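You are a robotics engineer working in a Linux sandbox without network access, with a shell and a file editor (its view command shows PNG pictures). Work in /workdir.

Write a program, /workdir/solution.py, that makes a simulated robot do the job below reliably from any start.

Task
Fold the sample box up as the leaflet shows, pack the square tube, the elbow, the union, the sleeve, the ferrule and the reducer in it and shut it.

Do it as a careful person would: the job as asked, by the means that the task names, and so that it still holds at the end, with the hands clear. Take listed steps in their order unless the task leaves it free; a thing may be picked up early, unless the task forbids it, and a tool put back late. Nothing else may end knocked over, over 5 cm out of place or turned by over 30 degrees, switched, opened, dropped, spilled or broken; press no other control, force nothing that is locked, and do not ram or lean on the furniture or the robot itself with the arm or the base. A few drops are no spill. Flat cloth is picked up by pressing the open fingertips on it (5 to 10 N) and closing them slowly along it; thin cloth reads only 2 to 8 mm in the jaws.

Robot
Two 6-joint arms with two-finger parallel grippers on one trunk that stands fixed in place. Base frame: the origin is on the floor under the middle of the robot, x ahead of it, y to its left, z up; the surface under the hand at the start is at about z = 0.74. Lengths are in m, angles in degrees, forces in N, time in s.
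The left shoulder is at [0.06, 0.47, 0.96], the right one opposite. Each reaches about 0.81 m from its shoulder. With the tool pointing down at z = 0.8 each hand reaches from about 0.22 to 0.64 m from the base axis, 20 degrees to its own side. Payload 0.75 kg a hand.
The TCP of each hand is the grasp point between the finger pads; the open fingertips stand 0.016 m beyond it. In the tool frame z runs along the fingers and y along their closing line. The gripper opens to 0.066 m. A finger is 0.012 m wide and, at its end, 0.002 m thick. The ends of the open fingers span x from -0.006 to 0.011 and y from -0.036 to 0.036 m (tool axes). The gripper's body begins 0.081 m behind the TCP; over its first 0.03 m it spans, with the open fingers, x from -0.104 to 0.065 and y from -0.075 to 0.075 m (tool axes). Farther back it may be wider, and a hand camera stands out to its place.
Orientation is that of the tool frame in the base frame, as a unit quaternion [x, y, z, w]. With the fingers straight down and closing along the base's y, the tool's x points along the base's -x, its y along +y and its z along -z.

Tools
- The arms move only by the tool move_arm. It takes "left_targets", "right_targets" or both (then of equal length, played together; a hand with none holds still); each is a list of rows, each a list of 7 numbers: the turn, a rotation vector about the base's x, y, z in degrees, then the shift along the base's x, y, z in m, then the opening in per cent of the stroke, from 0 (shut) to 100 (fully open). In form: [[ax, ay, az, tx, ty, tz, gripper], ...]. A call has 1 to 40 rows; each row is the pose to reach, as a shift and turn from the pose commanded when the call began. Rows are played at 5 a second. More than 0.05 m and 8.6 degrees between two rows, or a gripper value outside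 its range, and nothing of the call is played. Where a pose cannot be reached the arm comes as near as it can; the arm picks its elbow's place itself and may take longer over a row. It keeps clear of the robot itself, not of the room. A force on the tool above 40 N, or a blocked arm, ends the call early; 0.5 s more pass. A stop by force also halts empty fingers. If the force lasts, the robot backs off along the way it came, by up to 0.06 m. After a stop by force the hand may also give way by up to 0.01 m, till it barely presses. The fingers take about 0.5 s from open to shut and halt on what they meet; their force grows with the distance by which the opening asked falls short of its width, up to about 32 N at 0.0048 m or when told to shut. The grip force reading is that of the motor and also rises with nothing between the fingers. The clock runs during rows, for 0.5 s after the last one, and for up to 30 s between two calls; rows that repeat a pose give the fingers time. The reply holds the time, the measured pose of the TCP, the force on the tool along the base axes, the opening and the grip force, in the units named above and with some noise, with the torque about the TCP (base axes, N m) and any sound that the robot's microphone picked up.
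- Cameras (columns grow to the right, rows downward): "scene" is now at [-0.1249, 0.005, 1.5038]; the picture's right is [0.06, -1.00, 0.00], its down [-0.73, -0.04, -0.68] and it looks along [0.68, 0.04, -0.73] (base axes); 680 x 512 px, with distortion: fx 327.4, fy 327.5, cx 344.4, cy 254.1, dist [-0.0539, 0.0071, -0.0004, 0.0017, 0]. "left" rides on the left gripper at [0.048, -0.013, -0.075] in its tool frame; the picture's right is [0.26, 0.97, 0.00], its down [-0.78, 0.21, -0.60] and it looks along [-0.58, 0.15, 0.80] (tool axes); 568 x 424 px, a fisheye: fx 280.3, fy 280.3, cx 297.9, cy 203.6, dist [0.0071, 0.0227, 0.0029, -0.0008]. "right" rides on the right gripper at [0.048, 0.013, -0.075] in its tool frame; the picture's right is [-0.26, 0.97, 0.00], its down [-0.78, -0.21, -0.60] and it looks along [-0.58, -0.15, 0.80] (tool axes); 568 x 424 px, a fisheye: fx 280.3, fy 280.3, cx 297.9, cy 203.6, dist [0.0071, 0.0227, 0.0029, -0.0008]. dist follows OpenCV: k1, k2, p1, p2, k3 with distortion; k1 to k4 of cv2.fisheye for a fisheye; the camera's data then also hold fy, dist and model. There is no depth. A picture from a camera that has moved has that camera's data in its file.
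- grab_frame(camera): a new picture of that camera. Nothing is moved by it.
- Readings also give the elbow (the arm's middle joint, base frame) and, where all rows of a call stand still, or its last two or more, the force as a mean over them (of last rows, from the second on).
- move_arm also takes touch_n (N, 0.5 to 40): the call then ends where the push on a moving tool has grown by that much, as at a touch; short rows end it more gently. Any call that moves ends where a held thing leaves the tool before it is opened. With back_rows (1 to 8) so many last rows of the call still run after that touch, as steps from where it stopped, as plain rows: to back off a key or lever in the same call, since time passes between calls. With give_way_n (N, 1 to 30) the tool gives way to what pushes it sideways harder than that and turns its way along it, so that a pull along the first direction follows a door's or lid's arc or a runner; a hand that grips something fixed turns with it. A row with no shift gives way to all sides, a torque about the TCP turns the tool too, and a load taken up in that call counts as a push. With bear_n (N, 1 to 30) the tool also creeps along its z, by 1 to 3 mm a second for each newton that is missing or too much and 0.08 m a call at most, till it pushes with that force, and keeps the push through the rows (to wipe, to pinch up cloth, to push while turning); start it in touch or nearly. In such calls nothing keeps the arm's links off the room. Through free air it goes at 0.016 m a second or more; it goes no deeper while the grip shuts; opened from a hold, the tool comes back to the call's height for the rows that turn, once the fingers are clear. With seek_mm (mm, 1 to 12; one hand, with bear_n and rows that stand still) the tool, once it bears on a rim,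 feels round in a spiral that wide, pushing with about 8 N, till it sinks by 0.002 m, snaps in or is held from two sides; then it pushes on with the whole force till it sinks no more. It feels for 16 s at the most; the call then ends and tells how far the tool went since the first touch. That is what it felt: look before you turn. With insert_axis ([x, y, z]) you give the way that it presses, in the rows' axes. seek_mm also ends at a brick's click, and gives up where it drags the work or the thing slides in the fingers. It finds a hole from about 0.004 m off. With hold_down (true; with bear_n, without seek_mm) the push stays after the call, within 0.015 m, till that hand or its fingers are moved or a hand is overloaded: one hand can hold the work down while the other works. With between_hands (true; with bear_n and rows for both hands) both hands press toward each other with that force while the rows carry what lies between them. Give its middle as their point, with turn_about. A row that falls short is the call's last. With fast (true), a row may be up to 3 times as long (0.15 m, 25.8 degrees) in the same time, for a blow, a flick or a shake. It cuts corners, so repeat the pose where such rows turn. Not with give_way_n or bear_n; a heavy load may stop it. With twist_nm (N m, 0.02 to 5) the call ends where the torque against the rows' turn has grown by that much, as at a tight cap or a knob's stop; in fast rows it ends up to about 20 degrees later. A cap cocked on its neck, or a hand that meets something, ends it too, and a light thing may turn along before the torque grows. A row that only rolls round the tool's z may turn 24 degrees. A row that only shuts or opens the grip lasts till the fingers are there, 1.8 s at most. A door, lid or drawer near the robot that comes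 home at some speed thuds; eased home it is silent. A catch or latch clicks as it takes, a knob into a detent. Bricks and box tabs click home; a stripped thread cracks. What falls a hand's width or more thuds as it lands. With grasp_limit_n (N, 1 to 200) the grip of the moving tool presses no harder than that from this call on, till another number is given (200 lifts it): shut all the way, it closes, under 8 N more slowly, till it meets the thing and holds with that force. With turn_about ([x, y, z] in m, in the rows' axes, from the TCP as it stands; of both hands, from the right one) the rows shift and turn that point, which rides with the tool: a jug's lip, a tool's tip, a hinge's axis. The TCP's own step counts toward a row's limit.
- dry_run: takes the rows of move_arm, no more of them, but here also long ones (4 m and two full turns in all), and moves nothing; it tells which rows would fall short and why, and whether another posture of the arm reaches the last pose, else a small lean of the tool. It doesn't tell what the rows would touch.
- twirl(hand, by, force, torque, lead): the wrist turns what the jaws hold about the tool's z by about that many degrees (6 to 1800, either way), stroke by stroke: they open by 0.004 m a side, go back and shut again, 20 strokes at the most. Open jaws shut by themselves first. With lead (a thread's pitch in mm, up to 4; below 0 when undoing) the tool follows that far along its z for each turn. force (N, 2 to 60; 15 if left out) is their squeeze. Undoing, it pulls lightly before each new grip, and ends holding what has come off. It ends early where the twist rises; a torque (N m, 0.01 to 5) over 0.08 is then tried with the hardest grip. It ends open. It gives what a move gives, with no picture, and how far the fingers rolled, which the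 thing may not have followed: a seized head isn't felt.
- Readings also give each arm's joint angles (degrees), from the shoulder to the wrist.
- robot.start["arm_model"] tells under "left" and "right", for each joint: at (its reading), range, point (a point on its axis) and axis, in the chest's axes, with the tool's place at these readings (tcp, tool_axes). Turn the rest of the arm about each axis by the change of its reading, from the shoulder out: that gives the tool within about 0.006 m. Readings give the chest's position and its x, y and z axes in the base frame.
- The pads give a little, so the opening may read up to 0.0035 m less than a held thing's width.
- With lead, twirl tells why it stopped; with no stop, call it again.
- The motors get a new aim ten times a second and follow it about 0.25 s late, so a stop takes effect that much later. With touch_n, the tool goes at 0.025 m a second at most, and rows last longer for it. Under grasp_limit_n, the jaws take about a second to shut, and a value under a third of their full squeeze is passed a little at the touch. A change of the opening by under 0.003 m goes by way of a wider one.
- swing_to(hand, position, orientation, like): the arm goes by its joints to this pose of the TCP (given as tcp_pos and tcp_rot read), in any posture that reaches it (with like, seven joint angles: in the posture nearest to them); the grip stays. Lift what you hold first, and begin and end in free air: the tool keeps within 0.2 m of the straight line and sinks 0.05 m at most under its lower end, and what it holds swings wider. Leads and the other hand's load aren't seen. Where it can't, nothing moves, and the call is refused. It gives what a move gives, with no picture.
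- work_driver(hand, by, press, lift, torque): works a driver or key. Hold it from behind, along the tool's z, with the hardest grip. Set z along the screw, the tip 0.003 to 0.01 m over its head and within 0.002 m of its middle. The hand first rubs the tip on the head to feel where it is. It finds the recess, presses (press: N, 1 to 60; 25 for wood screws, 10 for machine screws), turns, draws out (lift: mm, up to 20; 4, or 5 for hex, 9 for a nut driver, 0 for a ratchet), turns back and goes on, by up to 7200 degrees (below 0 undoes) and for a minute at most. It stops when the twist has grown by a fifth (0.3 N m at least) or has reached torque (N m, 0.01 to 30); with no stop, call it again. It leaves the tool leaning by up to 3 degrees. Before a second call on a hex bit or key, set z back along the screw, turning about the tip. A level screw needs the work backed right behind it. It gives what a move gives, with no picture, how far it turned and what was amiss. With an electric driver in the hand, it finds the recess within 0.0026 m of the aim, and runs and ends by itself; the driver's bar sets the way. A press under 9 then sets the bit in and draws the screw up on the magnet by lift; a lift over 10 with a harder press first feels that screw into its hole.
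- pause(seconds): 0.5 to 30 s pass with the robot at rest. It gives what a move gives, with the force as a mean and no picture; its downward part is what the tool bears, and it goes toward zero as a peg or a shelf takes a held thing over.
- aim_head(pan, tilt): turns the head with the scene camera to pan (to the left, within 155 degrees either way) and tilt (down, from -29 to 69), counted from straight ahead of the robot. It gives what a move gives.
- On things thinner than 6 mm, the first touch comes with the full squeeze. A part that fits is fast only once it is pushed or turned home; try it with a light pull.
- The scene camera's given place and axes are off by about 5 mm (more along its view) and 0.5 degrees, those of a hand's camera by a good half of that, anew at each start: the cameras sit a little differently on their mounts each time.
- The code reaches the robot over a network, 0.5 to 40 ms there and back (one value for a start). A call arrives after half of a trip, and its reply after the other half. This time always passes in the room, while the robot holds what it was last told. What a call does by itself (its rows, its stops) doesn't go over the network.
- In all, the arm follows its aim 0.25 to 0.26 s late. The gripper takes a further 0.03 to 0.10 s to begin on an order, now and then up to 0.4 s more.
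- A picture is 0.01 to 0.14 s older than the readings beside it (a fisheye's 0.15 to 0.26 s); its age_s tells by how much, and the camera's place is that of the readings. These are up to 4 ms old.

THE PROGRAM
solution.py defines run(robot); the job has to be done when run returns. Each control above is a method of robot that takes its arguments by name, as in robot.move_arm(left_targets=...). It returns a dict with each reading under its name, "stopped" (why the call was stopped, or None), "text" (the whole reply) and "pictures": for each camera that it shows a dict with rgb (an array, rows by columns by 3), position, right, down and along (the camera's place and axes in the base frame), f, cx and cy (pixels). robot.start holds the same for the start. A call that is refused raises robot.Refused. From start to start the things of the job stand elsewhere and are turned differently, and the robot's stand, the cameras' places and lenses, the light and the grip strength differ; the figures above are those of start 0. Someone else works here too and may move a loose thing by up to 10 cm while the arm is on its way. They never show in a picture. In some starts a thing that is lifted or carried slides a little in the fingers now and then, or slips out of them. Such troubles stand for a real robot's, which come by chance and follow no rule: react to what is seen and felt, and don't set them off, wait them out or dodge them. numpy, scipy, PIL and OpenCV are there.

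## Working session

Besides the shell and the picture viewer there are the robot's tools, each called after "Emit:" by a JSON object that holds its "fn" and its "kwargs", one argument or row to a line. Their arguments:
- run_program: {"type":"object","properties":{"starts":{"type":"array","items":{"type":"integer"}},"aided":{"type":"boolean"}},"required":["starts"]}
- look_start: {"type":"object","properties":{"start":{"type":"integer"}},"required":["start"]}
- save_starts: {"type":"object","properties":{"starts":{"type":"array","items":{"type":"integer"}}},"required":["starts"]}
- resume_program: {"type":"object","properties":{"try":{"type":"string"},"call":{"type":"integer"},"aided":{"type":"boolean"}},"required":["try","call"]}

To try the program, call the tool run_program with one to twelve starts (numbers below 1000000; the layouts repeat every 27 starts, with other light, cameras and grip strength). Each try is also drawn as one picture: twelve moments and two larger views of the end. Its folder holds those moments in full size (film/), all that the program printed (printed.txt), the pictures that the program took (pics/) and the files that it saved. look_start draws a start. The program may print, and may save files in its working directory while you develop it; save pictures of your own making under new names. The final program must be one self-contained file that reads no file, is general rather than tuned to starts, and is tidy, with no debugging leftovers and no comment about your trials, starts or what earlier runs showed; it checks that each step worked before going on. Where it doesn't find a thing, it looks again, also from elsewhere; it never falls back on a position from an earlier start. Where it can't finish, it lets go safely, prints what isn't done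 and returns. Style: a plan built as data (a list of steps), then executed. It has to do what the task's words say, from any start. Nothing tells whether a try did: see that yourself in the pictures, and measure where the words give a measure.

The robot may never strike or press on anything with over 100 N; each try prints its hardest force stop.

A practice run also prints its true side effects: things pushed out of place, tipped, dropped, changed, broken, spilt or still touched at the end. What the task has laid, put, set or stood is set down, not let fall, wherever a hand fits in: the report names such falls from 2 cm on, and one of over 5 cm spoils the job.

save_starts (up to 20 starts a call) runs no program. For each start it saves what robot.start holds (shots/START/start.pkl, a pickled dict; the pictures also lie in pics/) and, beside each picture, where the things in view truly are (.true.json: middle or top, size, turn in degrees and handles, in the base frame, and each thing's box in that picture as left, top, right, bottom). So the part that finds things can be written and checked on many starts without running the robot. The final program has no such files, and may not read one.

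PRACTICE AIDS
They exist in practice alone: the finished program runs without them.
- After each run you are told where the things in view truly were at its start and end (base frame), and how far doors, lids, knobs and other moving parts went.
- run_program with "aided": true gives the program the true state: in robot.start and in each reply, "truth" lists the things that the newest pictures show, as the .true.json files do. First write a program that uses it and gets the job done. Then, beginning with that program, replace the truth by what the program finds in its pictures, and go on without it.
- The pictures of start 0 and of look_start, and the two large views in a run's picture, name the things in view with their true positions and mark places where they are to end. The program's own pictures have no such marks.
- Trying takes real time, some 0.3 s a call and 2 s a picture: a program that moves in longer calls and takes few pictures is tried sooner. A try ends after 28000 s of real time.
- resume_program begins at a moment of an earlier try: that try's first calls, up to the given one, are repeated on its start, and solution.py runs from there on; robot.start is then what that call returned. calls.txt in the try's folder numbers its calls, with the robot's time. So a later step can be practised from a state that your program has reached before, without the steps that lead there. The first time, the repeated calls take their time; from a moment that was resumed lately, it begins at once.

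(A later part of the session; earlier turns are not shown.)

```bash
cd /workdir; cat src/g_job.py
```

```text
# ---------------------------------------------------------------- hand poses

def springs_to(angle):
    """Where a crease comes to rest that was folded this far."""
    return 0.6 * max(angle - 15, 0)


def jaws(arm, place, closing, tilt=0.0, lean=0.0):
    """Tool axes with the jaws closing along a level direction, the hand tilted out that way and leant toward its arm."""
    ahead = np.cross(Z, closing)
    ahead = ahead * np.sign(ahead @ (place - arm.shoulder))
    return rot(np.cross(Z, closing) * np.radians(tilt)) @ leaning(bearing(ahead), lean)


def least_lean(arm, place):
    """How far the hand has to lean to reach a place on the table with some room to spare."""
    return np.degrees(np.arcsin(np.clip((np.linalg.norm((place - arm.shoulder)[:2]) - 0.55) / 0.2, 0, 1)))


def fingertip_at(point, axes, side, gap, facing=Z):
    """The tool pose that puts one fingertip, the one toward side (None for both), on a point of a surface."""
    finger = 0 if side is None else np.sign(axes[:, 1] @ side)
    corner = TIP + X * 0.005 * np.clip(-8 * axes[:, 0] @ facing, -1, 1) + Y * finger * gap / 2
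    return frame(point - axes @ corner, axes)


def raised(pose, height):
    return frame(Z * height) @ pose


class Arc:
    """Way points for the finger that turns a panel of some width about its crease, from lying flat toward out.

    The hand tilts out by the three tilts as the panel passes 10, 45 and 80 degrees.
    """

    def __init__(self, arm, hinge, out, width, lean=0.0, tilts=(6, 14, 14)):
        self.arm, self.hinge, self.out, self.width, self.lean, self.tilts = arm, hinge, out, width, lean, tilts

    def way(self, degrees, radius=None, press=0.0, turning=0.0, down=0.0):
        """The forces are toward the crease, square to the panel and downward."""
        along = self.out * np.cos(np.radians(degrees)) + Z * np.sin(np.radians(degrees))
        behind = self.out * np.sin(np.radians(degrees)) - Z * np.cos(np.radians(degrees))
        axes = jaws(self.arm, self.hinge, self.out, np.interp(degrees, (10, 45, 80), self.tilts), np.interp(degrees, (30, 100), (0, self.lean)))
        gap = np.interp(degrees, (95, 135), (STROKE, 0.025))
        point = self.hinge + along * (radius or self.width - 0.013) + behind * CARD / 2
        return Way(fingertip_at(point, axes, self.out, gap), gap, -along * press - behind * turning - Z * down)


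# ---------------------------------------------------------------- the job

class Job:
    """The folding and packing. Places on the box are given as u (away from the robot), v (toward the lid) and height."""

    def __init__(self, robot):
        self.rig = Rig(robot)
        self.box = self.table = self.flip = self.front = self.rear = None

    def at(self, u, v, z=0.0):
        return apply(self.box.pose, (self.flip * u, v, z))

    def toward(self, u, v, z=0.0):
        return self.box.pose[:3, :3] @ (self.flip * u, v, z)

    def named(self, panel, u):
        return panel if panel in PANELS else panel + "-+"[self.flip * u > 0]

    def park(self):
        """Takes both hands out of the head camera's view of the table."""
        self.rig.play({arm: self.route(arm, frame((0.3, 0.46 * arm.sign, 1.05), leaning(0, 0)), STROKE, 0.24)
                       for arm in self.rig.arms.values()}, rest=2)

    def calibrate(self):
        """Finds the flat blank and uses it as the pattern by which arms and cameras are calibrated."""
        rig = self.rig
        for arm in rig.arms.values():
            rig.swing(arm, rig.posture(arm, frame((0.3, 0.46 * arm.sign, 1.05), leaning(0, 0))))
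        rig.note(rig.robot.aim_head(pan=0, tilt=55))
        rig.scene_error = np.eye(4)
        pose = find_box(rig.look("scene"), Box(frame((0.4, 0, TABLE + CARD / 2))), range(0, 360, 3))
        if pose is None:
            raise Trouble("the flat box was not found")
        pictures = {side: [] for side in rig.arms}
        for x, y, z, yaw, lean, roll in VIEWS:
            rig.play({arm: rig.glide(arm, rig.posture(arm, frame((x, y * arm.sign + pose[1, 3] / 2, z),
                                                                 leaning(yaw * arm.sign, lean, roll * arm.sign))))
                      for arm in rig.arms.values()}, rest=2)
            for side in rig.arms:
                pictures[side].append(rig.look(side))
        self.park()
        scene = rig.look("scene")
        again = find_box(scene, Box(pose), range(-9, 10, 3))
        if again is None or apart(pose, again)[0] > 0.008 or apart(pose, again)[1] > 4:
            raise Trouble("the flat box was moved")
        pose, counts = fit_arms(rig.arms, pictures, pose)
        seen, _, share = fit_view(scene, Box(pose), (6, 4, 3, 2, 2))
        if min(counts.values()) < 4 or share < 0.6:
            raise Trouble("the arms could not be calibrated")
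        rig.scene_error, self.box = pose @ inverse(seen), Box(pose)
        scene.pose = rig.scene_error @ scene.pose
        self.table = find_table(scene)
        self.flip = 1 if pose[1, 1] > 0 else -1
        self.front, self.rear = (rig.arms[side] for side in ("right", "left")[::self.flip])

    def lifted(self, arm, pose, gap, height):
        """A tool pose raised till the hand is this high over the table and clear of the box, and leant if it is too far then."""
        hand, tops = apply(pose, hand_skin(gap)), self.box.surface() if self.box else np.zeros((1, 3))
        over = tops[:, 2] + 0.018 - hand[:, 2:] - 2 * np.maximum(cdist(hand[:, :2], tops[:, :2]) - 0.015, 0)
        pose = raised(pose, max(over.max(), TABLE + height - hand[:, 2].min(), 0))
        for _ in range(20):
            if np.linalg.norm(pose[:3, 3] - 0.2 * pose[:3, 2] - arm.shoulder) > 0.585:
                pose = turn(np.cross(pose[:3, 3] - arm.shoulder, Z), 2, pose[:3, 3]) @ pose
        return pose

    def route(self, arm, pose, gap, height, via=()):
        """Rows that go up, across and down to a pose, with the fingertips at least this high over the table on the way."""
        rig = self.rig

        def lifted(pose, gap):
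            return self.lifted(arm, pose, gap, height)

        if arm.lost:
            rig.move(arm, [Way(raised(lifted(arm.goal, arm.opening), 0.02))], 0.1)
            rig.swing(arm, arm.q)
        first, last, routes = lifted(arm.goal, arm.opening), lifted(pose, gap), []
        for aside in (0, 0.05, 0.1):
            shift = frame(Y * arm.sign * aside)
            rows = rig.trace(arm, [Way(first)] + [Way(shift @ first)] * bool(aside), 0.12)
            for stop in [*via, shift @ last]:
                across = rig.glide(arm, rig.posture(arm, lifted(stop, gap), rows[-1][0]), gap, rows[-1][0])
                rows += [(arm.solve(lifted(arm.true_pose(q), gap), q)[0], *rest) for q, *rest in across]
            routes.append(rows + rig.trace(arm, [Way(last)] * bool(aside) + [Way(pose, gap)], 0.12, rows[-1]))
            if rig.room(arm, routes[-1]) > min(0.02, rig.room(arm, [routes[-1][0], routes[-1][-1]]) - 0.003):
                return routes[-1]
        return max(routes, key=lambda rows: rig.room(arm, rows))

    def travel(self, arm, pose, gap, height=0.09, via=()):
        """Takes a hand to a pose. The other one makes room first, unless it holds the work."""
        rig, other = self.rig, self.rig.other(arm)
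        for _ in range(3):
            if not other.push.any() and rig.room(arm, [(rig.posture(arm, at), gap, 0) for at in (pose, self.lifted(arm, pose, gap, height))]) < 0.04:
                rig.play({other: self.route(other, frame(Y * other.sign * 0.08) @ other.goal, other.opening, height)}, rest=0)
        rig.play({arm: self.route(arm, pose, gap, height, via)})

    def stand_by(self, *arms, height=0.09):
        """Takes hands back to where their cameras overlook the box."""
        tracks = {}
        for arm in arms:
            other = self.rig.other(arm)
            v = -0.16 if arm is self.front else 0.2
            if other.push.any() and arm is self.rear:
                v = max(v, apply(inverse(self.box.pose), other.goal[:3, 3])[1] + 0.17)
            place = self.at(-0.05, v, 0.15)
            pose = frame(place, leaning(bearing(self.at(0, 0) - place) - 15 * arm.sign, 5))
            tracks[arm] = self.route(arm, self.lifted(arm, pose, STROKE, height), STROKE, height)
        self.rig.play(tracks, rest=2)

    def track(self, folds=(), spans=(24, 16, 10, 6, 3, 2)):
        """Measures the box with all cameras, and looks for it all over the table if it isn't where it was."""
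        pictures, folds = [self.rig.look(camera) for camera in ("scene", "left", "right")], dict(folds)
        box, share = fit_creases(pictures, self.box, folds, spans)
        pose = find_box(pictures[0], box, range(-60, 61, 3)) if share < 0.7 else None
        if pose is not None:
            box, share = max((box, share), fit_creases(pictures, Box(pose, self.box.angles), folds, spans), key=lambda fit: fit[1])
        self.seen(pictures, box, share, folds)
        if share < 0.5:
            raise Trouble("the box does not look as it should")
        self.box = box

    def release(self):
        """Ends all pressing and pinching."""
        for arm in self.rig.arms.values():
            if not arm.lost and (arm.push.any() or arm.opening < 0.02):
                self.rig.move(arm, [Way(arm.goal), Way(arm.goal, max(arm.opening, 0.025))], rest=2)

    def press(self, arm, u, v, gap=STROKE, lean=35, force=14):
        """Holds the card down with both fingertips."""
        place = self.at(u, v, CARD / 2)
        pose = fingertip_at(place, jaws(arm, place, self.toward(1, 0), 0, lean), None, gap)
        self.travel(arm, raised(pose, 0.012), gap)
        self.rig.move(arm, [Way(pose), Way(pose, push=-Z * force)], 0.03)

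    def shove(self, target, height):
        """Presses on the card with both shut hands and carries it toward a pose."""
        def touch(arm, spot, pose):
            place = apply(pose, spot)
            return fingertip_at(place, leaning(bearing(place - arm.shoulder), max(least_lean(arm, place), 10)), None, 0)

        def awkward(arm, spot):
            places = [apply(pose, spot) for pose in (self.box.pose, target)]
            return (sum(max(least_lean(arm, place) - 20, 0) / 100 + 8 * max(0.32 - place[0], 0) for place in places)
                    + abs(spot[0]) - abs(spot[1]))

        rig, flat = self.rig, self.box.angles["top"] < 20
        spots = {arm: min((np.array([u, v, CARD / 2]) for u in np.linspace(-1, 1, 5) * (0.065 if flat else 0.03) for v in along),
                          key=lambda spot: awkward(arm, spot))
                 for arm, along in ((self.front, (-0.11, -0.15) if flat else (-0.02,)), (self.rear, (0.11, 0.17) if flat else (0.21,)))}
        distance, angle = apart(self.box.pose, target)
        count = int(max(distance / 0.01, angle / 2.5)) + 1
        rig.play({arm: self.route(arm, raised(touch(arm, spot, self.box.pose), 0.008), 0, height) for arm, spot in spots.items()})
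        rig.play({arm: rig.trace(arm, [Way(touch(arm, spot, self.box.pose), push=-Z * 5)], 0.025) for arm, spot in spots.items()})
        tracks = {}
        for arm, spot in spots.items():
            drag = 2.5 * unit(apply(target, spot) - apply(self.box.pose, spot)) - Z * 5
            ways = [Way(touch(arm, spot, blend(self.box.pose, target, step / count)), push=drag) for step in range(count + 1)]
            end = ways[-1].pose
            tracks[arm] = rig.trace(arm, ways + [ways[-1], Way(end, push=-Z * 5), Way(end), Way(raised(end, 0.03))], 0.1)
        rig.play(tracks)
        self.box.pose = blend(self.box.pose, target, 0.85)

    def square(self, x, y, inset=0.0):
        """The pose of a box that lies square, at x or as far in from the table's edge as inset, and y toward its front."""
        return frame((max(x, self.table[0, 0] + inset), y * self.front.sign, TABLE + CARD / 2)) @ turn(Z, 90 - 90 * self.flip)

    def slide(self, x, y, inset=0.0, v=0.0):
        """Slides the box into place. It has to be truest at v."""
        target = self.square(x, y, inset)
        for attempt in range(10):
            distance, angle = apart(self.box.pose, target)
            if abs(self.at(0, v)[0] - target[0, 3]) < 0.007 and distance < 0.014 and angle < 3.5:
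                return self.stand_by(self.front, self.rear) if attempt else None
            self.shove(blend(self.box.pose, target, min(1.15, 0.09 / distance, 18 / angle)), 0.01 if attempt else 0.09)
            self.track(spans=(40, 28, 18, 10, 6, 3, 2))
        raise Trouble("the box could not be slid into place")

    def lift_edge(self, arc, last=60):
        """Gets a flat panel off the table by pushing against its edge with the inside of a finger, and rising.

        A finger that slips still leaves the edge a little open, where its pad takes it better the next time.
        """
        rig, arm, pin = self.rig, arc.arm, self.rig.other(arc.arm)

        def beyond(ways, speed=0.01, rest=1):
            rig.move(arm, ways, speed, rest)
            return (arm.goal - arm.pose)[:3, 3] @ arc.out

        self.travel(arm, raised(arc.way(0, arc.width + 0.008).pose, 0.008), STROKE)
        for force in (4.5, 4.5, 5.5, 4, 5, 6, 4, 5):
            edge, pinned = arc.width, pin.pose
            rig.move(arm, [arc.way(0, edge + 0.008, down=5)], 0.03)
            for _ in range(2):
                edge -= beyond([arc.way(0, edge, force + 1.5, down=5)], rest=2)
            held = (edge > arc.width - 0.018
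                    and beyond([arc.way(0, edge, force + 0.5, down=2.5), arc.way(0, edge, force), arc.way(2, edge, force)]) < 0.004
                    and beyond([arc.way(10, edge, force + 1, 1)]) < 0.005
                    and beyond([arc.way(20, edge, 5, 2), arc.way(30, edge - 0.001, 4, 2)], 0.025) < 0.005)
            self.lifts.append(f"{edge * 1000:.0f}" + "+" * bool(held))
            arc.hinge = arc.hinge + arc.out * ((pin.pose - pinned)[:3, 3] @ arc.out)
            if held:
                return rig.move(arm, [arc.way(a, edge - 0.001, 3, 2) for a in range(45, last + 1, 15)]
                                + [arc.way(a, edge + 0.014) for a in range(last - 15, last // 3, -15)], 0.04, rest=0)
            rig.move(arm, [Way(raised(arm.pose, 0.008)), Way(raised(arc.way(0, arc.width + 0.008).pose, 0.012))], 0.04, rest=0)
        raise Trouble("an edge could not be lifted off the table")

    def fold_over(self, arc, now, angle, force):
        """Folds a panel from the angle that it has now so far over that it springs back to the one that it needs."""
        first = np.clip(now - 25, 4, 50)
        if now < 15:
            self.lift_edge(arc)
        elif apart(arc.arm.goal, arc.way(first).pose)[0] > 0.07:
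            self.travel(arc.arm, arc.way(first, arc.width + 0.01).pose, STROKE)
        ways = [arc.way(first + more, arc.width - less) for more, less in ((0, -0.01), (4, 0.005), (21, 0.01))]
        ways += [arc.way(a, turning=2) for a in np.linspace(first + 41, angle, 10)]
        self.rig.move(arc.arm, ways + [arc.way(angle, down=force)], 0.035, rest=2)
        self.rig.move(arc.arm, [arc.way(a) for a in np.linspace(angle, springs_to(angle) - 20, 6)], 0.06)
        self.stand_by(arc.arm)
        self.stand_by(self.rig.other(arc.arm))

    def fold_side(self, u):
        self.press(self.rear, -0.025 * u, 0.0, 0.045, 38, 18)
        arc = Arc(self.front, self.at(0.101 * u, -0.052), self.toward(u, 0), 0.0543, 20)
        self.fold_over(arc, self.box.angles[self.named("side", u)], 166, 13)

    def hold_side(self, arm, u, v):
        """Pinches a side wall from above and holds it just short of upright."""
        place = self.at(0.1035 * u, v, 0.034)
        pose = fingertip_at(place, jaws(arm, place, self.toward(u, 0), 4, 38), None, 0)
        self.travel(arm, pose, 0.034)
        self.rig.move(arm, [Way(pose, 0.008), Way(pose, 0), Way(pose, 0, -Z * 2)], rest=3)

    def fold_ear(self, u, v):
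        """Sweeps an ear round with one finger and creases it against its side wall between both."""
        arm, other = (self.front, self.rear) if v < 0 else (self.rear, self.front)
        name = self.named("front ear" if v < 0 else "back ear", u)
        self.hold_side(other, u, 0.055 if v < 0 else -0.036)
        tilt = np.clip(least_lean(arm, self.at(0.135 * u, 0.1 * v)) - 10, 0, 10)
        axes, height, wall = jaws(arm, self.at(0, 0), self.toward(1, 0), -tilt, 27), 0.027, 0.103

        def way(degrees):
            cos, sin = np.cos(np.radians(degrees)), np.sin(np.radians(degrees))
            clear = np.interp(degrees, (0, 90, 130), (0.014, 0.004, 0.002))
            across = wall - 0.034 * sin + clear * cos
            gap = max(wall + 0.01 - across, 0.006)
            return Way(fingertip_at(self.at(u * across, v * (0.0722 + 0.034 * cos + clear * sin), height), axes, self.toward(-u, 0), gap), gap)

        first = min(self.box.angles[name], 60) - 22
        self.travel(arm, way(first).pose, way(first).gap)
        squeeze = fingertip_at(self.at(u * (wall + CARD / 2), v * 0.044, height), axes, self.toward(u, 0), 0.008)
        self.rig.move(arm, [way(a) for a in np.linspace(first, 150, 11)[1:]] + [Way(squeeze, 0.008)], 0.05, rest=3)
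        self.rig.move(arm, [way(a) for a in (150, 125, 100, 75)], 0.06)
        self.release()
        self.stand_by(arm, other)

    def lift_inner(self):
        """Bends the inner wall up while the front wall is pinned, so that the outer one of the two creases between them gives."""
        self.press(self.rear, -0.018, -0.092, 0.006, 45, 18)
        self.lift_edge(Arc(self.front, self.at(0.058, -0.131), self.toward(0, -1), 0.056, 0, (6, 24, 24)), 75)
        self.stand_by(self.front)
        self.stand_by(self.rear)

    def crease_inner(self):
        self.press(self.rear, 0, 0.045, 0.02, 42, 18)
        self.fold_over(Arc(self.front, self.at(0, -0.131), self.toward(0, -1), 0.054), max(self.box.angles["top"], 15), 170, 3)

    def roll_front(self):
        """Stands the front wall up with one finger, while the other rolls the inner wall over the ears."""
        self.press(self.rear, 0, 0.045, 0.02, 42, 18)
        self.track()
        arm, out, u, now = self.front, self.toward(0, -1), 0.05, self.box.angles["front"]
        arc = Arc(arm, self.at(u, -0.0746), out, 0.055)

        def grip(degrees):
            corner = self.at(u, -0.0746 - 0.0542 * np.cos(np.radians(degrees)), 0.0542 * np.sin(np.radians(degrees)))
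            axes = jaws(arm, corner, out, -degrees / 6)
            return fingertip_at(corner - 0.03 * axes[:, 2], axes, None, 0)

        def span(outer, inner, inward, down=0.0):
            """Puts the fingertips on two places, each given as distance inside the wall's crease and height."""
            across = np.subtract(inner, outer)
            axes, gap = jaws(arm, arc.hinge, out, np.degrees(np.arctan2(across[1], across[0]))), np.linalg.norm(across)
            return Way(fingertip_at(self.at(u, outer[0] - 0.0746, outer[1]), axes, out, gap), gap, -out * inward - Z * down)

        if now < 13:
            self.travel(arm, grip(0), 0.04)
            self.rig.move(arm, [Way(grip(0), 0.008), Way(grip(0), 0)], rest=3)
            self.rig.move(arm, [Way(grip(a), 0, Z * 2) for a in (15, 30, 45)] + [Way(grip(25), 0)], 0.04)
            self.rig.move(arm, [Way(arm.goal, STROKE), arc.way(5, 0.08)], 0.05)
        else:
            self.travel(arm, arc.way(max(now - 25, 5), 0.08).pose, STROKE)
        ways = [arc.way(a, r, 0, 2) for a, r in ((8, 0.056), (25, 0.052), (45, 0.048), (60, 0.042)) if a > now - 25]
        ways += [span(outer, np.add(outer, STROKE * 0.707), 2) for outer in ((-0.016, 0.04), (-0.006, 0.042), (-0.002, 0.042))]
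        self.rig.move(arm, ways, 0.035)
        self.rig.move(arm, [span((-0.002, 0.042), (0.028, 0.072), 2)], rest=3)
        ways = []
        for share in np.linspace(0, 1, 8):
            down, radius = np.radians(-10 + 95 * share), 0.03 + 0.005 * share
            ways.append(span((-0.002 + 0.001 * share, max(0.041 - 0.028 * share, 0.02)),
                             (0.002 + 0.003 * share + radius * np.cos(down), 0.055 - radius * np.sin(down)), 2 - 2 * share, 2 * np.cos(down)))
        self.rig.steer(arm, ways)
        self.seat_tabs(u)
        self.stand_by(arm, self.rear)

    def seat_tabs(self, u):
        """Squeezes the double wall and rocks the jaws, till the inner wall's tabs click into their slots.

        Rocking outward lifts tabs that drag on the floor, rocking inward draws them down.
        """
        rig, arm, out = self.rig, self.front, self.toward(0, -1)

        def pinch(tilt, width, gap):
            place = self.at(u, -0.0754 + width / 2, 0.014)
            return Way(fingertip_at(place, jaws(arm, place, out, tilt), None, 0), gap)

        width, rig.clicks = arm.gap, 0
        for _ in range(7):
            first, last = (-6, 10) if width > 0.009 else (4, -9)
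            rig.move(arm, [pinch(first, width, width + 0.005)])
            rig.move(arm, [pinch(first, width, 0)], rest=2)
            rig.move(arm, [pinch(last, 0.006, 0)], 0.04)
            width = arm.gap
            self.say(f"w{width * 1000:.1f}")
            rig.move(arm, [pinch(last, width, width + 0.005)])
            if rig.clicks >= 2:
                break
        rig.move(arm, [pinch(3, width, 0.04)])
        self.say(f"clicks {self.rig.clicks}")

    def fold_wing(self, u):
        self.press(self.front, -0.015 * u - 0.005, 0.175, 0.045, 38, 18)
        arc = Arc(self.rear, self.at(0.0975 * u, 0.228), self.toward(u, 0), 0.0465, 25)
        self.fold_over(arc, self.box.angles[self.named("wing", u)], 174, 5)

    def fold_flap(self):
        self.press(self.front, 0, 0.175, 0.02, 38, 18)
        self.fold_over(Arc(self.rear, self.at(0.0, 0.2705), self.toward(0, 1), 0.0465, 0, (6, 14, 32)), self.box.angles["flap"], 112, 0)

    def on_lid(self, panel, distance, back, lid, flap=0.0):
        """A point on the outside of the lid or its flap, and the way that it faces, with their creases at these angles."""
        pose = self.box.changed({"back": back, "lid": lid, "flap": flap}).frames()[panel]
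        return apply(pose, PANELS[panel][1] + Y * distance - Z * CARD / 2), -pose[:3, 2]

    def rear_finger(self, point, tilt, gap, push=(0, 0, 0)):
        """The way point that puts the rear hand's leading finger on a point, with the other one behind and below it."""
        return Way(fingertip_at(point, jaws(self.rear, point, self.toward(0, 1), tilt), self.toward(0, -1), gap), gap, push)

    def under_lid(self, degrees):
        """The way point from which the rear hand holds the lid's end up at this angle, on the back of its finger."""
        tilt = np.interp(degrees, (30, 75), (35, 45))
        slope = np.radians(max(degrees, 113 - tilt))
        end = self.on_lid("lid", 0.142, min(degrees, 90), max(degrees - 90, 0))[0]
        return self.rear_finger(end - 0.022 * self.toward(0, np.cos(slope), np.sin(slope)), tilt, 0)

    def swing_lid(self, last):
        """Gets the rear hand under the lid's end and pushes it up to an angle."""
        first = np.clip(self.box.angles["back"] + self.box.angles["lid"] - 10, 11, last)
        self.travel(self.rear, frame(self.toward(0, 0.045)) @ self.under_lid(first).pose, 0)
        self.rig.move(self.rear, [self.under_lid(a) for a in np.linspace(first, last, 14)], 0.09)

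    def lift_lid(self):
        """Carries the flat lid off the table by its flap."""
        def pinch(back, tilt, gap, pull=0.0):
            point = self.on_lid("flap", 0.024, back, back / 6, 90 - tilt - back * 7 / 6)[0]
            return Way(fingertip_at(point, jaws(self.rear, point, self.toward(0, 1), tilt), None, 0), gap, pull * unit(point - self.at(0, 0.0746)))

        self.travel(self.rear, pinch(0, 22, 0).pose, STROKE)
        self.rig.move(self.rear, [pinch(0, 22, 0.008), pinch(0, 22, 0)], rest=3)
        self.rig.move(self.rear, [pinch(a, 22 - a / 2, 0, 2) for a in np.linspace(0, 60, 8)], 0.06)
        self.rig.move(self.rear, [pinch(a, 22 - a, 0) for a in np.linspace(50, 20, 4)] + [pinch(20, 2, STROKE)], 0.08)
        self.box.angles["back"] = 19

    def raise_back(self):
        """Stands the back wall up, while the front hand holds the tray by its front wall."""
        place = self.at(0.03, -0.0724, 0.024)
        hold = fingertip_at(place, jaws(self.front, place, self.toward(0, -1), 4), None, 0)
        self.travel(self.front, hold, 0.04)
        self.rig.move(self.front, [Way(hold, 0.012), Way(hold, 0), Way(hold, 0, -Z * 2)], rest=3)
        if self.box.angles["back"] < 12:
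            self.lift_lid()
        self.swing_lid(112)
        self.rig.move(self.rear, [self.under_lid(a) for a in np.linspace(112, 28, 8)] + [Way(frame(self.toward(0, 0.045)) @ self.under_lid(28).pose)], 0.12)
        self.box.angles |= {"back": 32, "lid": 6}
        self.release()
        self.stand_by(self.front, self.rear)

    def shut_lid(self):
        """The rear hand brings the lid down and backs the box; the front one first stops it and then bends the flap in."""
        rig, front, rear, flap = self.rig, self.front, self.rear, self.box.angles["flap"]

        def span(lid, distance=0.055, back=0.0, down=0.0):
            point = self.on_lid("lid", distance, 90, lid)[0]
            across = (self.at(0, 0.076) - point) @ self.toward(0, 1)
            return self.rear_finger(point, np.degrees(np.arccos(np.clip(across / 0.062, 0.707, 1))), 0.062, self.toward(0, -back, -down))

        def both_tips(point, facing, off=0.0, force=0.0):
            return Way(fingertip_at(point + facing * off, jaws(front, point, self.toward(1, 0), 0, 45), None, 0.05, facing), 0.05, -facing * force)

        def bend(lid, degrees, distance, off=0.0, force=0.0):
            return both_tips(*self.on_lid("flap", distance, 90, lid, degrees), off, force)

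        wall = self.at(0, -0.0754, 0.035), self.toward(0, -1)
        self.travel(front, both_tips(*wall, 0.035).pose, 0.05)
        rig.move(front, [both_tips(*wall, 0.001)], 0.05)
        self.swing_lid(100)
        rig.move(rear, [span(a, s) for a, s in ((18, 0.11), (26, 0.085), (34, 0.06), (42, 0.055), (50, 0.055), (56, 0.055))], 0.06)
        rig.move(front, [both_tips(*wall, 0.06), Way(frame(self.toward(0, -0.03)) @ bend(56, flap, 0.036, 0.025).pose), bend(56, flap, 0.036, 0.012)], 0.1)
        rig.play({front: rig.trace(front, [bend(56, a, 0.036, force=2) for a in np.linspace(flap, 120, 7)], 0.05),
                  rear: rig.trace(rear, [span(56), span(56, back=1), span(56, back=2)], 0.05)})
        rig.play({front: rig.trace(front, [bend(a, 120, r, force=2) for a, r in zip(np.linspace(58, 78, 8), np.linspace(0.036, 0.014, 8))], 0.08),
                  rear: rig.trace(rear, [span(a, back=2, down=2) for a in np.linspace(58, 78, 8)], 0.08)})
        rig.move(front, [Way(frame(self.toward(0, -0.03, 0.005)) @ front.goal), Way(frame(self.toward(0, -0.03, 0.04)) @ front.goal),
                         both_tips(*self.on_lid("lid", 0.125, 90, 78), 0.015)], 0.08)
        rig.play({front: rig.trace(front, [both_tips(*self.on_lid("lid", 0.125, 90, a), force=f) for a, f in ((78, 0), (84, 2), (90, 3), (90, 5))], 0.04),
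                  rear: rig.trace(rear, [span(a) for a in (78, 78, 78, 84, 90)], 0.04)}, rest=3)
        rig.play({arm: rig.trace(arm, [Way(arm.goal), Way(frame(self.toward(0, 0.008 * (arm is rear), 0.03)) @ arm.goal)], 0.03) for arm in (front, rear)})
        self.stand_by(front, rear)
```

```bash
cd /workdir; cat src/h_pack.py src/y_plan.py src/z_run.py src/f_track.py src/e_calib.py
```

```text
# ---------------------------------------------------------------- moving the parts

# Where each part fits into the tray with room for the fingers: x and y from its middle, and the turn.
SLOTS = {"square tube": (-0.047, 0.02, 42), "elbow": (0.01, 0.015, 51), "union": (0.058, 0.019, 0),
         "sleeve": (0.01, -0.028, -86), "ferrule": (0.058, -0.03, 90), "reducer": (-0.046, -0.033, 90)}
CARRY = 0.085


def spread(xs, ys, yaws):
    """Poses on the table at every combination of x, y and turn."""
    poses = np.array([turn(Z, yaw) for yaw in yaws])[None, None].repeat(len(xs), 0).repeat(len(ys), 1)
    poses[..., 0, 3], poses[..., 1, 3], poses[..., 2, 3] = np.array(xs)[:, None, None], np.array(ys)[:, None], TABLE
    return poses.reshape(-1, 4, 4)


def strain(arm, tools):
    """What speaks against these tool poses: a turned wrist, a stretched or cramped arm, the robot's own base."""
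    wrist = (tools[:, :3, 3] - 0.2 * tools[:, :3, 2] - arm.shoulder)[:, :2]
    roll = np.abs(wrap(bearing(-tools[:, :2, 0].T) - bearing(wrist.T)))
    reach = np.linalg.norm(wrist, axis=1)
    nearest = (tools[:, 0, :3] @ hand_blocks(STROKE).reshape(-1, 3).T).min(1) + tools[:, 0, 3]
    return roll / 180 + 500 * np.maximum(reach - 0.572, 0) + 100 * ((roll > 160) | (reach > 0.59) | (reach < 0.17) | (nearest < 0.195))


class Packer(Job):
    """Finds the parts and moves them, out of the way or into the box."""

    def __init__(self, robot):
        super().__init__(robot)
        self.parts, self.held = {}, None

    def survey(self):
        """Finds all the parts with the head camera. For those that it misses, the hands look from above."""
        self.park()
        sights = search_table(self.rig.look("scene"), KINDS, self.table)
        for x, y in ((self.box.pose[0, 3], 0), (0.4, 0.4), (0.58, 0.35), (0.52, 0.12)):
            for arm in self.rig.arms.values():
                if len(best_sights(sights)) < len(KINDS):
                    self.overlook(arm, np.array([x, y * arm.sign or self.box.pose[1, 3], TABLE]))
                    sights += search_table(self.rig.look(arm.side), KINDS, self.table)
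        found = best_sights(sights)
        self.parts |= found
        self.surveyed(sights)
        if len(found) < len(KINDS):
            raise Trouble("not found: " + ", ".join(name for name in KINDS if name not in found))

    def overlook(self, arm, place):
        """Takes a hand high over a place, where its camera looks down on it."""
        pose = frame(place + Z * 0.13, leaning(bearing(place - arm.shoulder), max(least_lean(arm, place), 15)))
        self.travel(arm, self.lifted(arm, pose, STROKE, 0.09), STROKE)
        self.rig.move(arm, [Way(arm.goal)])

    def in_box(self, name):
        return (np.abs(apply(inverse(self.box.pose), self.parts[name][:3, 3])[:2]) < (0.088, 0.062)).all()

    def in_the_way(self, points):
        """Which sets of points lie where the hands work, or where the flat box passes on its way there."""
        first = self.square(0.38, 0.1)
        passed = [corners + 0.01 * Z for share in np.linspace(0, 1, 12)
                  for corners in Box(blend(self.box.pose, first, share), self.box.angles).corners().values()]
        x, y = points[..., 0], points[..., 1] * self.front.sign
        return ((x < 0.61) & (y > -0.36) & (y < 0.32)).any(-1) | (Ground(passed).room(points * (1, 1, 0) + Z * TABLE) < 0.025)

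    def clear(self):
        """Sets those parts aside that are in the way of the folding, the ones that lie farthest out first."""
        for name in sorted(KINDS, key=lambda name: -abs(self.parts[name][1, 3])):
            if self.in_the_way(apply(self.parts[name], KINDS[name].points)):
                self.set_aside(name)

    def plan_move(self, name, places, costs, holds):
        """The cheapest way to move a part to one of some places: the arm, its grip, the part's turn in it and the place."""
        kind, pose = KINDS[name], self.parts[name]
        ground = Ground([piece for other, at in self.parts.items() if other != name for piece in KINDS[other].pieces(at)]
                        + list(self.box.corners().values()))
        skews = (0, -15, 15, -30, 30) if kind.period and len(holds) > 3 else (0,)
        turns = [(yaw, skew) for yaw in range(0, 360, kind.period or 15) for skew in skews]
        picks = np.array([pose @ turn(Z, yaw + skew) for yaw, skew in turns])

        def judge(arm, poses, hold, points, wanted):
            cost = strain(arm, poses @ hold)
            near = poses[cost < 100]
            room = ground.room(points @ near[:, :3, :3].transpose(0, 2, 1) + near[:, None, :3, 3])
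            cost[cost < 100] += 1000 * np.maximum(wanted - room, 0) + 15 * (room == 0)
            return cost

        best = (100, None)
        for lean, tilt in holds:
            for yaw in range(0, kind.period or 180, 180):
                hold = fingertip_at(Z * kind.height, rot(Z * np.radians(yaw)) @ rot(X * np.radians(tilt)) @ leaning(0, lean), None, 0)
                for arm in self.rig.arms.values():
                    taking = (judge(arm, picks, hold, apply(hold, hand_skin(kind.opening(0.02))), 0.006)
                              + np.abs(turns)[:, 1] / 4 + lean / 4 + abs(tilt))
                    if taking.min() + costs.min() < best[0]:
                        leaving = costs + judge(arm, places, hold, np.vstack([kind.points[::2], apply(hold, hand_skin(kind.opening(0.008)))]), 0.005)
                        if taking.min() + leaving.min() < best[0]:
                            best = (taking.min() + leaving.min(), (arm, hold, turns[taking.argmin()], places[leaving.argmin()]))
        return best[1]

    def sight(self, arm, name, distance):
        """Measures a part with the camera of the hand that is over it. Tells how far it lies from where it was thought to."""
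        kind, before = KINDS[name], self.parts[name]
        picture = self.rig.look(arm.side)
        score, pose = refine_part(picture, kind, before, distance)
        self.sighted(name, picture, score, pose, before)
        if score < SURE:
            raise Trouble(f"the {name} is not where it should be")
        change = bearing((inverse(before) @ pose)[:3, 0])
        change = (change + kind.period / 2) % kind.period - kind.period / 2 if kind.period else 0
        self.parts[name] = frame(pose[:3, 3], (before @ turn(Z, change))[:3, :3])
        return apart(before, self.parts[name])

    def move_part(self, name, places, costs, holds):
        """Takes a close look at a part, grips it and sets it down in the best of some places. Tells whether it can."""
        rig, kind = self.rig, KINDS[name]
        for _ in range(3):
            move = self.plan_move(name, places, costs, holds)
            if move is None:
                return False
            arm, hold, turned, place = move
            self.travel(arm, raised(self.parts[name] @ turn(Z, sum(turned)) @ hold, 0.055), STROKE, 0.06)
            distance, angle = self.sight(arm, name, 0.05)
            if distance < 0.012 and angle < 15:
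                break
        grip, gap = self.parts[name] @ turn(Z, sum(turned)) @ hold, STROKE if turned[1] else kind.opening(0.02)
        rig.move(arm, [Way(raised(grip, 0.035), gap), Way(grip, gap)], 0.05)
        self.held = name, arm, grip
        rig.move(arm, [Way(grip, kind.width + 0.004), Way(grip, 0)], rest=3)
        self.check_hold()
        above = raised(place @ hold, CARRY - 0.01)
        self.travel(arm, above, 0, CARRY, self.round_lid(grip, above))
        self.check_hold()
        self.set_down(place @ hold)
        self.parts[name] = place
        self.sight(arm, name, 0.02)
        return True

    def check_hold(self):
        name, arm, _ = self.held
        self.say(f"gap {arm.gap * 1000:.1f}")
        if arm.gap < 0.008:
            self.held = None
            raise Trouble(f"the {name} is not in the fingers")

    def set_down(self, pose):
        name, arm, _ = self.held
        self.rig.move(arm, [Way(raised(pose, 0.001))], 0.06, rest=2)
        self.rig.move(arm, [Way(arm.goal, min(max(arm.gap, KINDS[name].width) + 0.008, STROKE))], rest=3)
        self.held = None
        self.rig.move(arm, [Way(raised(pose, CARRY - 0.01))], 0.08, rest=2)

    def let_go(self):
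        """Puts a part that is in the fingers back where it was taken, and frees both hands from the box."""
        if self.held and self.held[1].gap > 0.008:
            _, arm, grip = self.held
            self.travel(arm, raised(grip, 0.05), 0, CARRY)
            self.set_down(grip)
        self.held = None
        self.release()

    def round_lid(self, first, last):
        """Stops that lead a loaded hand round the far side of the raised lid."""
        if self.box.angles["back"] < 12 or apply(inverse(self.box.pose), first[:3, 3])[1] < 0.1 or apply(inverse(self.box.pose), last[:3, 3])[1] > 0.1:
            return []
        stops = [self.at(0.19, 0.3, CARRY), self.at(0.18, 0.1, CARRY)]
        return [frame(stop, last[:3, :3]) for stop in stops]

    def set_aside(self, name):
        """Moves a part to a free place beside the box, within easy reach."""
        near, (low, high) = self.parts[name][:3, 3], self.table[:, 1]
        places = spread(np.arange(max(0.3, self.table[0, 0] + 0.06), 0.6, 0.02), np.arange(low + 0.055, high - 0.055, 0.02), range(0, 360, 30))
        places = places[(np.abs(places[:, 1, 3]) < 0.56) & (places[:, 1, 3] * near[1] > 0)]
        places = places[~self.in_the_way(1.2 * KINDS[name].points[::4] @ places[:, :3, :3].transpose(0, 2, 1) + places[:, None, :3, 3])]
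        others = np.array([pose[:3, 3] for other, pose in self.parts.items() if other != name])
        costs = 200 * np.maximum(0.1 - cdist(places[:, :3, 3], others).min(1), 0) + 5 * np.linalg.norm(places[:, :3, 3] - near, axis=1)
        if not len(places) or not self.move_part(name, places, costs, [(lean, tilt) for tilt in (0, -8, 8) for lean in range(0, 46, 9)]):
            raise Trouble(f"the {name} cannot be set aside")

    def pack(self, name):
        """Sets a part into the tray, as near to its slot as there is room. One that lies too far off is fetched nearer first."""
        x, y, yaw = SLOTS[name]
        steps = np.arange(-40, 41) * 0.004
        places = spread(x + steps[np.abs(x + steps) < 0.072], y + steps[np.abs(y + steps) < 0.045], yaw + np.arange(0, 360, 15))
        outline = KINDS[name].points[:, :2] @ places[:, :2, :2].transpose(0, 2, 1) + places[:, None, :2, 3]
        places = places[(np.abs(outline) < (0.087, 0.057)).all((1, 2))]
        costs = (400 * np.hypot(places[:, 0, 3] - x, places[:, 1, 3] - y)
                 + np.abs(wrap((bearing(places[:, :2, 0].T) - yaw) * (1 if name == "elbow" else 2))) / 40)
        places = frame(self.box.pose[:3, 3] - Z * (TABLE - CARD / 2)) @ turn(Z, bearing(self.toward(1, 0))) @ places
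        for _ in range(2):
            if self.in_box(name) or self.move_part(name, places, costs, [(0, 0), (7, 0), (14, 0)]):
                return
            self.set_aside(name)
        raise Trouble(f"the {name} cannot be set into the box")


# ---------------------------------------------------------------- the plan

class Step:
    """One step of the plan: the action with its arguments, where the box has to lie for it, and how it leaves the creases.

    The first of folds is checked against the pictures to within slack degrees. Panels that come in pairs are on the
    side that the action's first argument gives.
    """

    def __init__(self, title, action, *arguments, place=None, folds=(), slack=15):
        self.title, self.action, self.arguments, self.place, self.folds, self.slack = title, action, arguments, place, dict(folds), slack

    def made(self, job):
        """Measures the creases and tells whether they are as this step should leave them."""
        folds = {job.named(name, *self.arguments[:1] or [0]): angle for name, angle in self.folds.items()}
        job.track(folds)
        name = next(iter(folds))
        return abs(job.box.angles[name] - folds[name]) < self.slack

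    def attempt(self, job, again):
        if again and job.box:
            job.let_go()
            job.stand_by(job.front, job.rear)
            if self.folds and self.made(job):
                return
            if not self.folds:
                job.track()
                job.survey()
        if self.place:
            job.slide(*self.place)
        self.action(job, *self.arguments)
        if self.folds and not self.made(job):
            raise Trouble("the fold is not as it should be")


FAR, NEAR, FRONT, BACK = 1, -1, -1, 1
SIDE = {"side": 85, "front ear": -25, "back ear": -25}
PLAN = [
    Step("measure the flat box", Job.calibrate),
    Step("find the parts", Packer.survey),
    Step("make room for folding", Packer.clear),
    Step("stand the far side wall up", Job.fold_side, FAR, place=(0.38, 0.1), folds=SIDE),
    Step("stand the near side wall up", Job.fold_side, NEAR, place=(0.413, 0, 0.179, -0.052), folds=SIDE),
    Step("fold the far front ear in", Job.fold_ear, FAR, FRONT, place=(0.405, 0.02), folds={"front ear": 90}, slack=20),
    Step("fold the near front ear in", Job.fold_ear, NEAR, FRONT, folds={"front ear": 90}, slack=20),
    Step("fold the far back ear in", Job.fold_ear, FAR, BACK, folds={"back ear": 90}, slack=20),
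    Step("fold the near back ear in", Job.fold_ear, NEAR, BACK, folds={"back ear": 90}, slack=20),
    Step("bend the inner wall up", Job.lift_inner, folds={"top": 35}, slack=20),
    Step("crease the inner wall", Job.crease_inner, folds={"top": 75}, slack=20),
    Step("roll the front wall over the ears", Job.roll_front, folds={"front": 90, "top": 90, "inner": 90}, slack=8),
    Step("stand the far wing up", Job.fold_wing, FAR, place=(0.39, 0.075), folds={"wing": 94}),
    Step("stand the near wing up", Job.fold_wing, NEAR, place=(0.402, 0.11, 0.168, 0.228), folds={"wing": 94}),
    Step("crease the lid's flap", Job.fold_flap, place=(0.41, 0.1, 0, 0.228), folds={"flap": 58}, slack=20),
    Step("stand the back wall up", Job.raise_back, place=(0.35, 0, 0.07), folds={"back": 32, "lid": 6}),
    Step("find the parts again", Packer.survey),
    *(Step(f"pack the {name}", Packer.pack, name) for name in KINDS),
    Step("shut the lid", Job.shut_lid, folds={"lid": 92, "back": 89, "flap": 88}, slack=7),
]
TRIES = 4


def carry_out(job, step):
    """Tells whether a step was done within some tries."""
    for attempt in range(TRIES):
        try:
            step.attempt(job, again=attempt > 0)
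            return True
        except (Trouble, job.rig.robot.Refused) as trouble:
            print(f"{step.title}: {trouble}")
    return False


def run(robot):
    job = Packer(robot)
    for index, step in enumerate(PLAN):
        if not carry_out(job, step):
            print("Not done:", "; ".join(step.title for step in PLAN[index:]))
            break
    carry_out(job, Step("let go", Packer.let_go))
    carry_out(job, Step("take the hands away", Job.park))


# ---------------------------------------------------------------- following the box

def fit_box(pictures, box, doubts, spans):
    """Fits the box's place on the table and its creases to pictures, each of which may be a little off.

    doubts gives for each crease how many degrees it may differ from the angle that the box has now.
    Gives the fitted box and, for each of its edge points in view, whether the pictures confirm it.
    """
    creases, guess = list(doubts), box
    box, size = Box(box.pose, box.angles), 6 + len(doubts)
    prior = 1 / np.r_[1e-4, 1e-4, 0.3, 0.05, 0.05, 1e-5, np.radians(list(doubts.values())),
                      np.tile([0.006] * 3 + [0.002] * 3, len(pictures))] ** 2
    errors = np.zeros((len(pictures), 6))
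    for span in spans:
        matches = [match_edges(picture, Box(shifted(box.pose, error), box.angles), span * (1 if picture.fisheye else 0.4) + 1)
                   for picture, error in zip(pictures, errors)]
        for _ in range(3):
            state = np.r_[np.zeros(6), np.radians([box.angles[name] - guess.angles[name] for name in creases]), errors.ravel()]
            information, pull, fits = np.diag(prior), -prior * state, [[False]]
            for index, (picture, match) in enumerate(zip(pictures, matches)):
                if len(match[0]):
                    misfit, slopes = edge_equations(picture, Box(shifted(box.pose, errors[index]), box.angles), match, creases)
                    weight = match[4] / (1 + (misfit / (0.2 * span + 0.3)) ** 2) / (1 + 0.3 * span)
                    columns = np.r_[:size, size + 6 * index + np.arange(6)]
                    slopes = np.hstack([slopes, slopes[:, :6]])
                    information[np.ix_(columns, columns)] += slopes.T @ (slopes * weight[:, None])
                    pull[columns] += slopes.T @ (weight * misfit)
                    fits.append((np.abs(misfit) < 1.5) & (match[4] > 0))
            step = np.linalg.solve(information, pull)
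            box.pose = shifted(box.pose, step[:6] * [0, 0, 1, 1, 1, 0])
            box.angles |= {name: box.angles[name] + np.degrees(change) for name, change in zip(creases, step[6:])}
            errors += step[size:].reshape(-1, 6)
    return box, np.concatenate(fits)


def cover(pictures, box):
    """How many square centimetres of card the box's outline covers in the pictures, less what else it covers."""
    shares, total = np.linspace(0, 0.75, 4)[:, None], 0.0
    rims = [(corners[:, None] + shares * (np.roll(corners, -1, 0) - corners)[:, None]).reshape(-1, 3) for corners in box.corners().values()]
    for picture in pictures:
        brown = picture.brown[::2, ::2]
        mask = np.zeros(brown.shape, np.uint8)
        for rim in np.split(picture.project(np.vstack(rims)), np.cumsum([len(rim) for rim in rims[:-1]])):
            cv2.fillPoly(mask, [np.round(rim * 8).astype(np.int32)], 1, shift=4)
        total += brown[mask > 0].sum() * (200 * apart(picture.pose, box.pose)[0] / picture.focal[0]) ** 2
    return total


def fit_creases(pictures, box, expected, spans):
    """Fits a box some of whose creases should have gone to new angles, but may have stayed or stopped on the way.

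    Gives the box that the pictures bear out best and the share of its edges that they confirm.
    """
    old = {name: box.angles[name] for name in expected}
    guesses = [expected, old, {name: (old[name] + angle) / 2 for name, angle in expected.items()}]
    for angles in guesses[:2]:
        for name in [*expected] * min(len(expected), 2):
            angles = max((angles | {name: angle} for angle in (angles[name], *range(-30 * ("ear" in name), 121, 10))),
                         key=lambda angles: cover(pictures, box.changed(angles)) - abs(angles[name] - expected[name]) / 50)
        guesses.append(angles)
    fits = []
    for index, angles in enumerate(guesses):
        if all(any(abs(angles[name] - earlier[name]) > 12 for name in angles) for earlier in guesses[:index]):
            fitted, confirmed = fit_box(pictures, box.changed(angles), dict.fromkeys(NAMES[1:], 2.0) | dict.fromkeys(angles, 8.0), spans)
            fits.append((cover(pictures, fitted) + 0.25 * confirmed.sum() - 0.4 * (~confirmed).sum() + 3 * (index == 0), fitted, confirmed.mean()))
    return max(fits, key=lambda fit: fit[0])[1:]


# ---------------------------------------------------------------- calibration

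# The left hand's views of the blank (x, y, z, yaw, lean, roll); the right hand mirrors them.
VIEWS = [(0.30, 0.19, 0.93, 0, 0, 0), (0.30, 0.15, 0.86, -45, 5, 0), (0.42, 0.2, 0.88, -90, 10, 0), (0.45, 0.15, 0.85, -70, 25, 30),
         (0.32, 0.14, 0.85, 0, 20, 40), (0.27, 0.2, 0.85, -45, 5, -10), (0.37, 0.22, 0.83, -70, 20, 0)]


def leaning(yaw, lean, roll=0):
    """Tool axes: fingers down, then leant toward the heading yaw and rolled about themselves (degrees)."""
    return rot(Z * np.radians(yaw)) @ rot(Y * np.radians(180 - lean)) @ rot(Z * np.radians(roll))


def fit_arms(arms, pictures, pose):
    """Fits the arms' joint offsets, the cameras' mounts and the blank's pose to pictures of the flat blank."""
    mounts = {side: fit_mount(pictures[side], side) for side in arms}

    def unpack(values):
        blank = shifted(pose, np.r_[0, 0, values[24], values[25:27], 0])
        return blank, {side: (values[12 * i:12 * i + 6], mounts[side] @ twist(values[12 * i + 6:12 * i + 12]))
                       for i, side in enumerate(arms)}

    def misfit(values, views):
        blank, models = unpack(values)
        rows = [values / np.array(([0.015, 0.012, 0.012, 0.05, 0.02, 0.08] + [0.005] * 3 + [0.0007] * 3) * 2 + [0.03, 0.02, 0.02])]
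        for side, q, seen, root in views:
            expected = inverse(arms[side].chain(q + models[side][0])[0] @ models[side][1]) @ blank
            rows.append(root @ np.r_[rotvec(expected[:3, :3] @ seen[:3, :3].T), expected[:3, 3] - seen[:3, 3]])
        return np.concatenate(rows)

    values = np.zeros(27)
    for spans, rolls, least in (((45, 35, 25, 16, 10, 6, 3, 3), (0, -6, 6), 0.7), ((14, 9, 6, 3, 3), (0,), 0.7), ((6, 3, 2), (0,), 0.75)):
        blank, models = unpack(values)
        views = []
        for side, arm in arms.items():
            for picture in pictures[side]:
                for roll in rolls:
                    picture.pose = arm.chain(picture.q + models[side][0])[0] @ turn(Z, roll) @ models[side][1]
                    found, information, share = fit_view(picture, Box(blank), spans)
                    if share > least:
                        axes = np.kron(np.eye(2), picture.pose[:3, :3].T)
                        seen = inverse(picture.pose) @ found
                        spread = axes @ np.linalg.inv(information + np.eye(6)) @ axes.T * 9 + np.diag([0.003] * 3 + [0.0008] * 3) ** 2
                        views.append((side, picture.q, seen, np.linalg.cholesky(np.linalg.inv(spread)).T))
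                        break
        values = least_squares(misfit, values, args=(views,), x_scale=0.01, loss="soft_l1").x
    blank, models = unpack(values)
    for side, arm in arms.items():
        arm.offsets, arm.mount = models[side]
        arm.goal = arm.pose
    return blank, {side: sum(view[0] == side for view in views) for side in arms}
```

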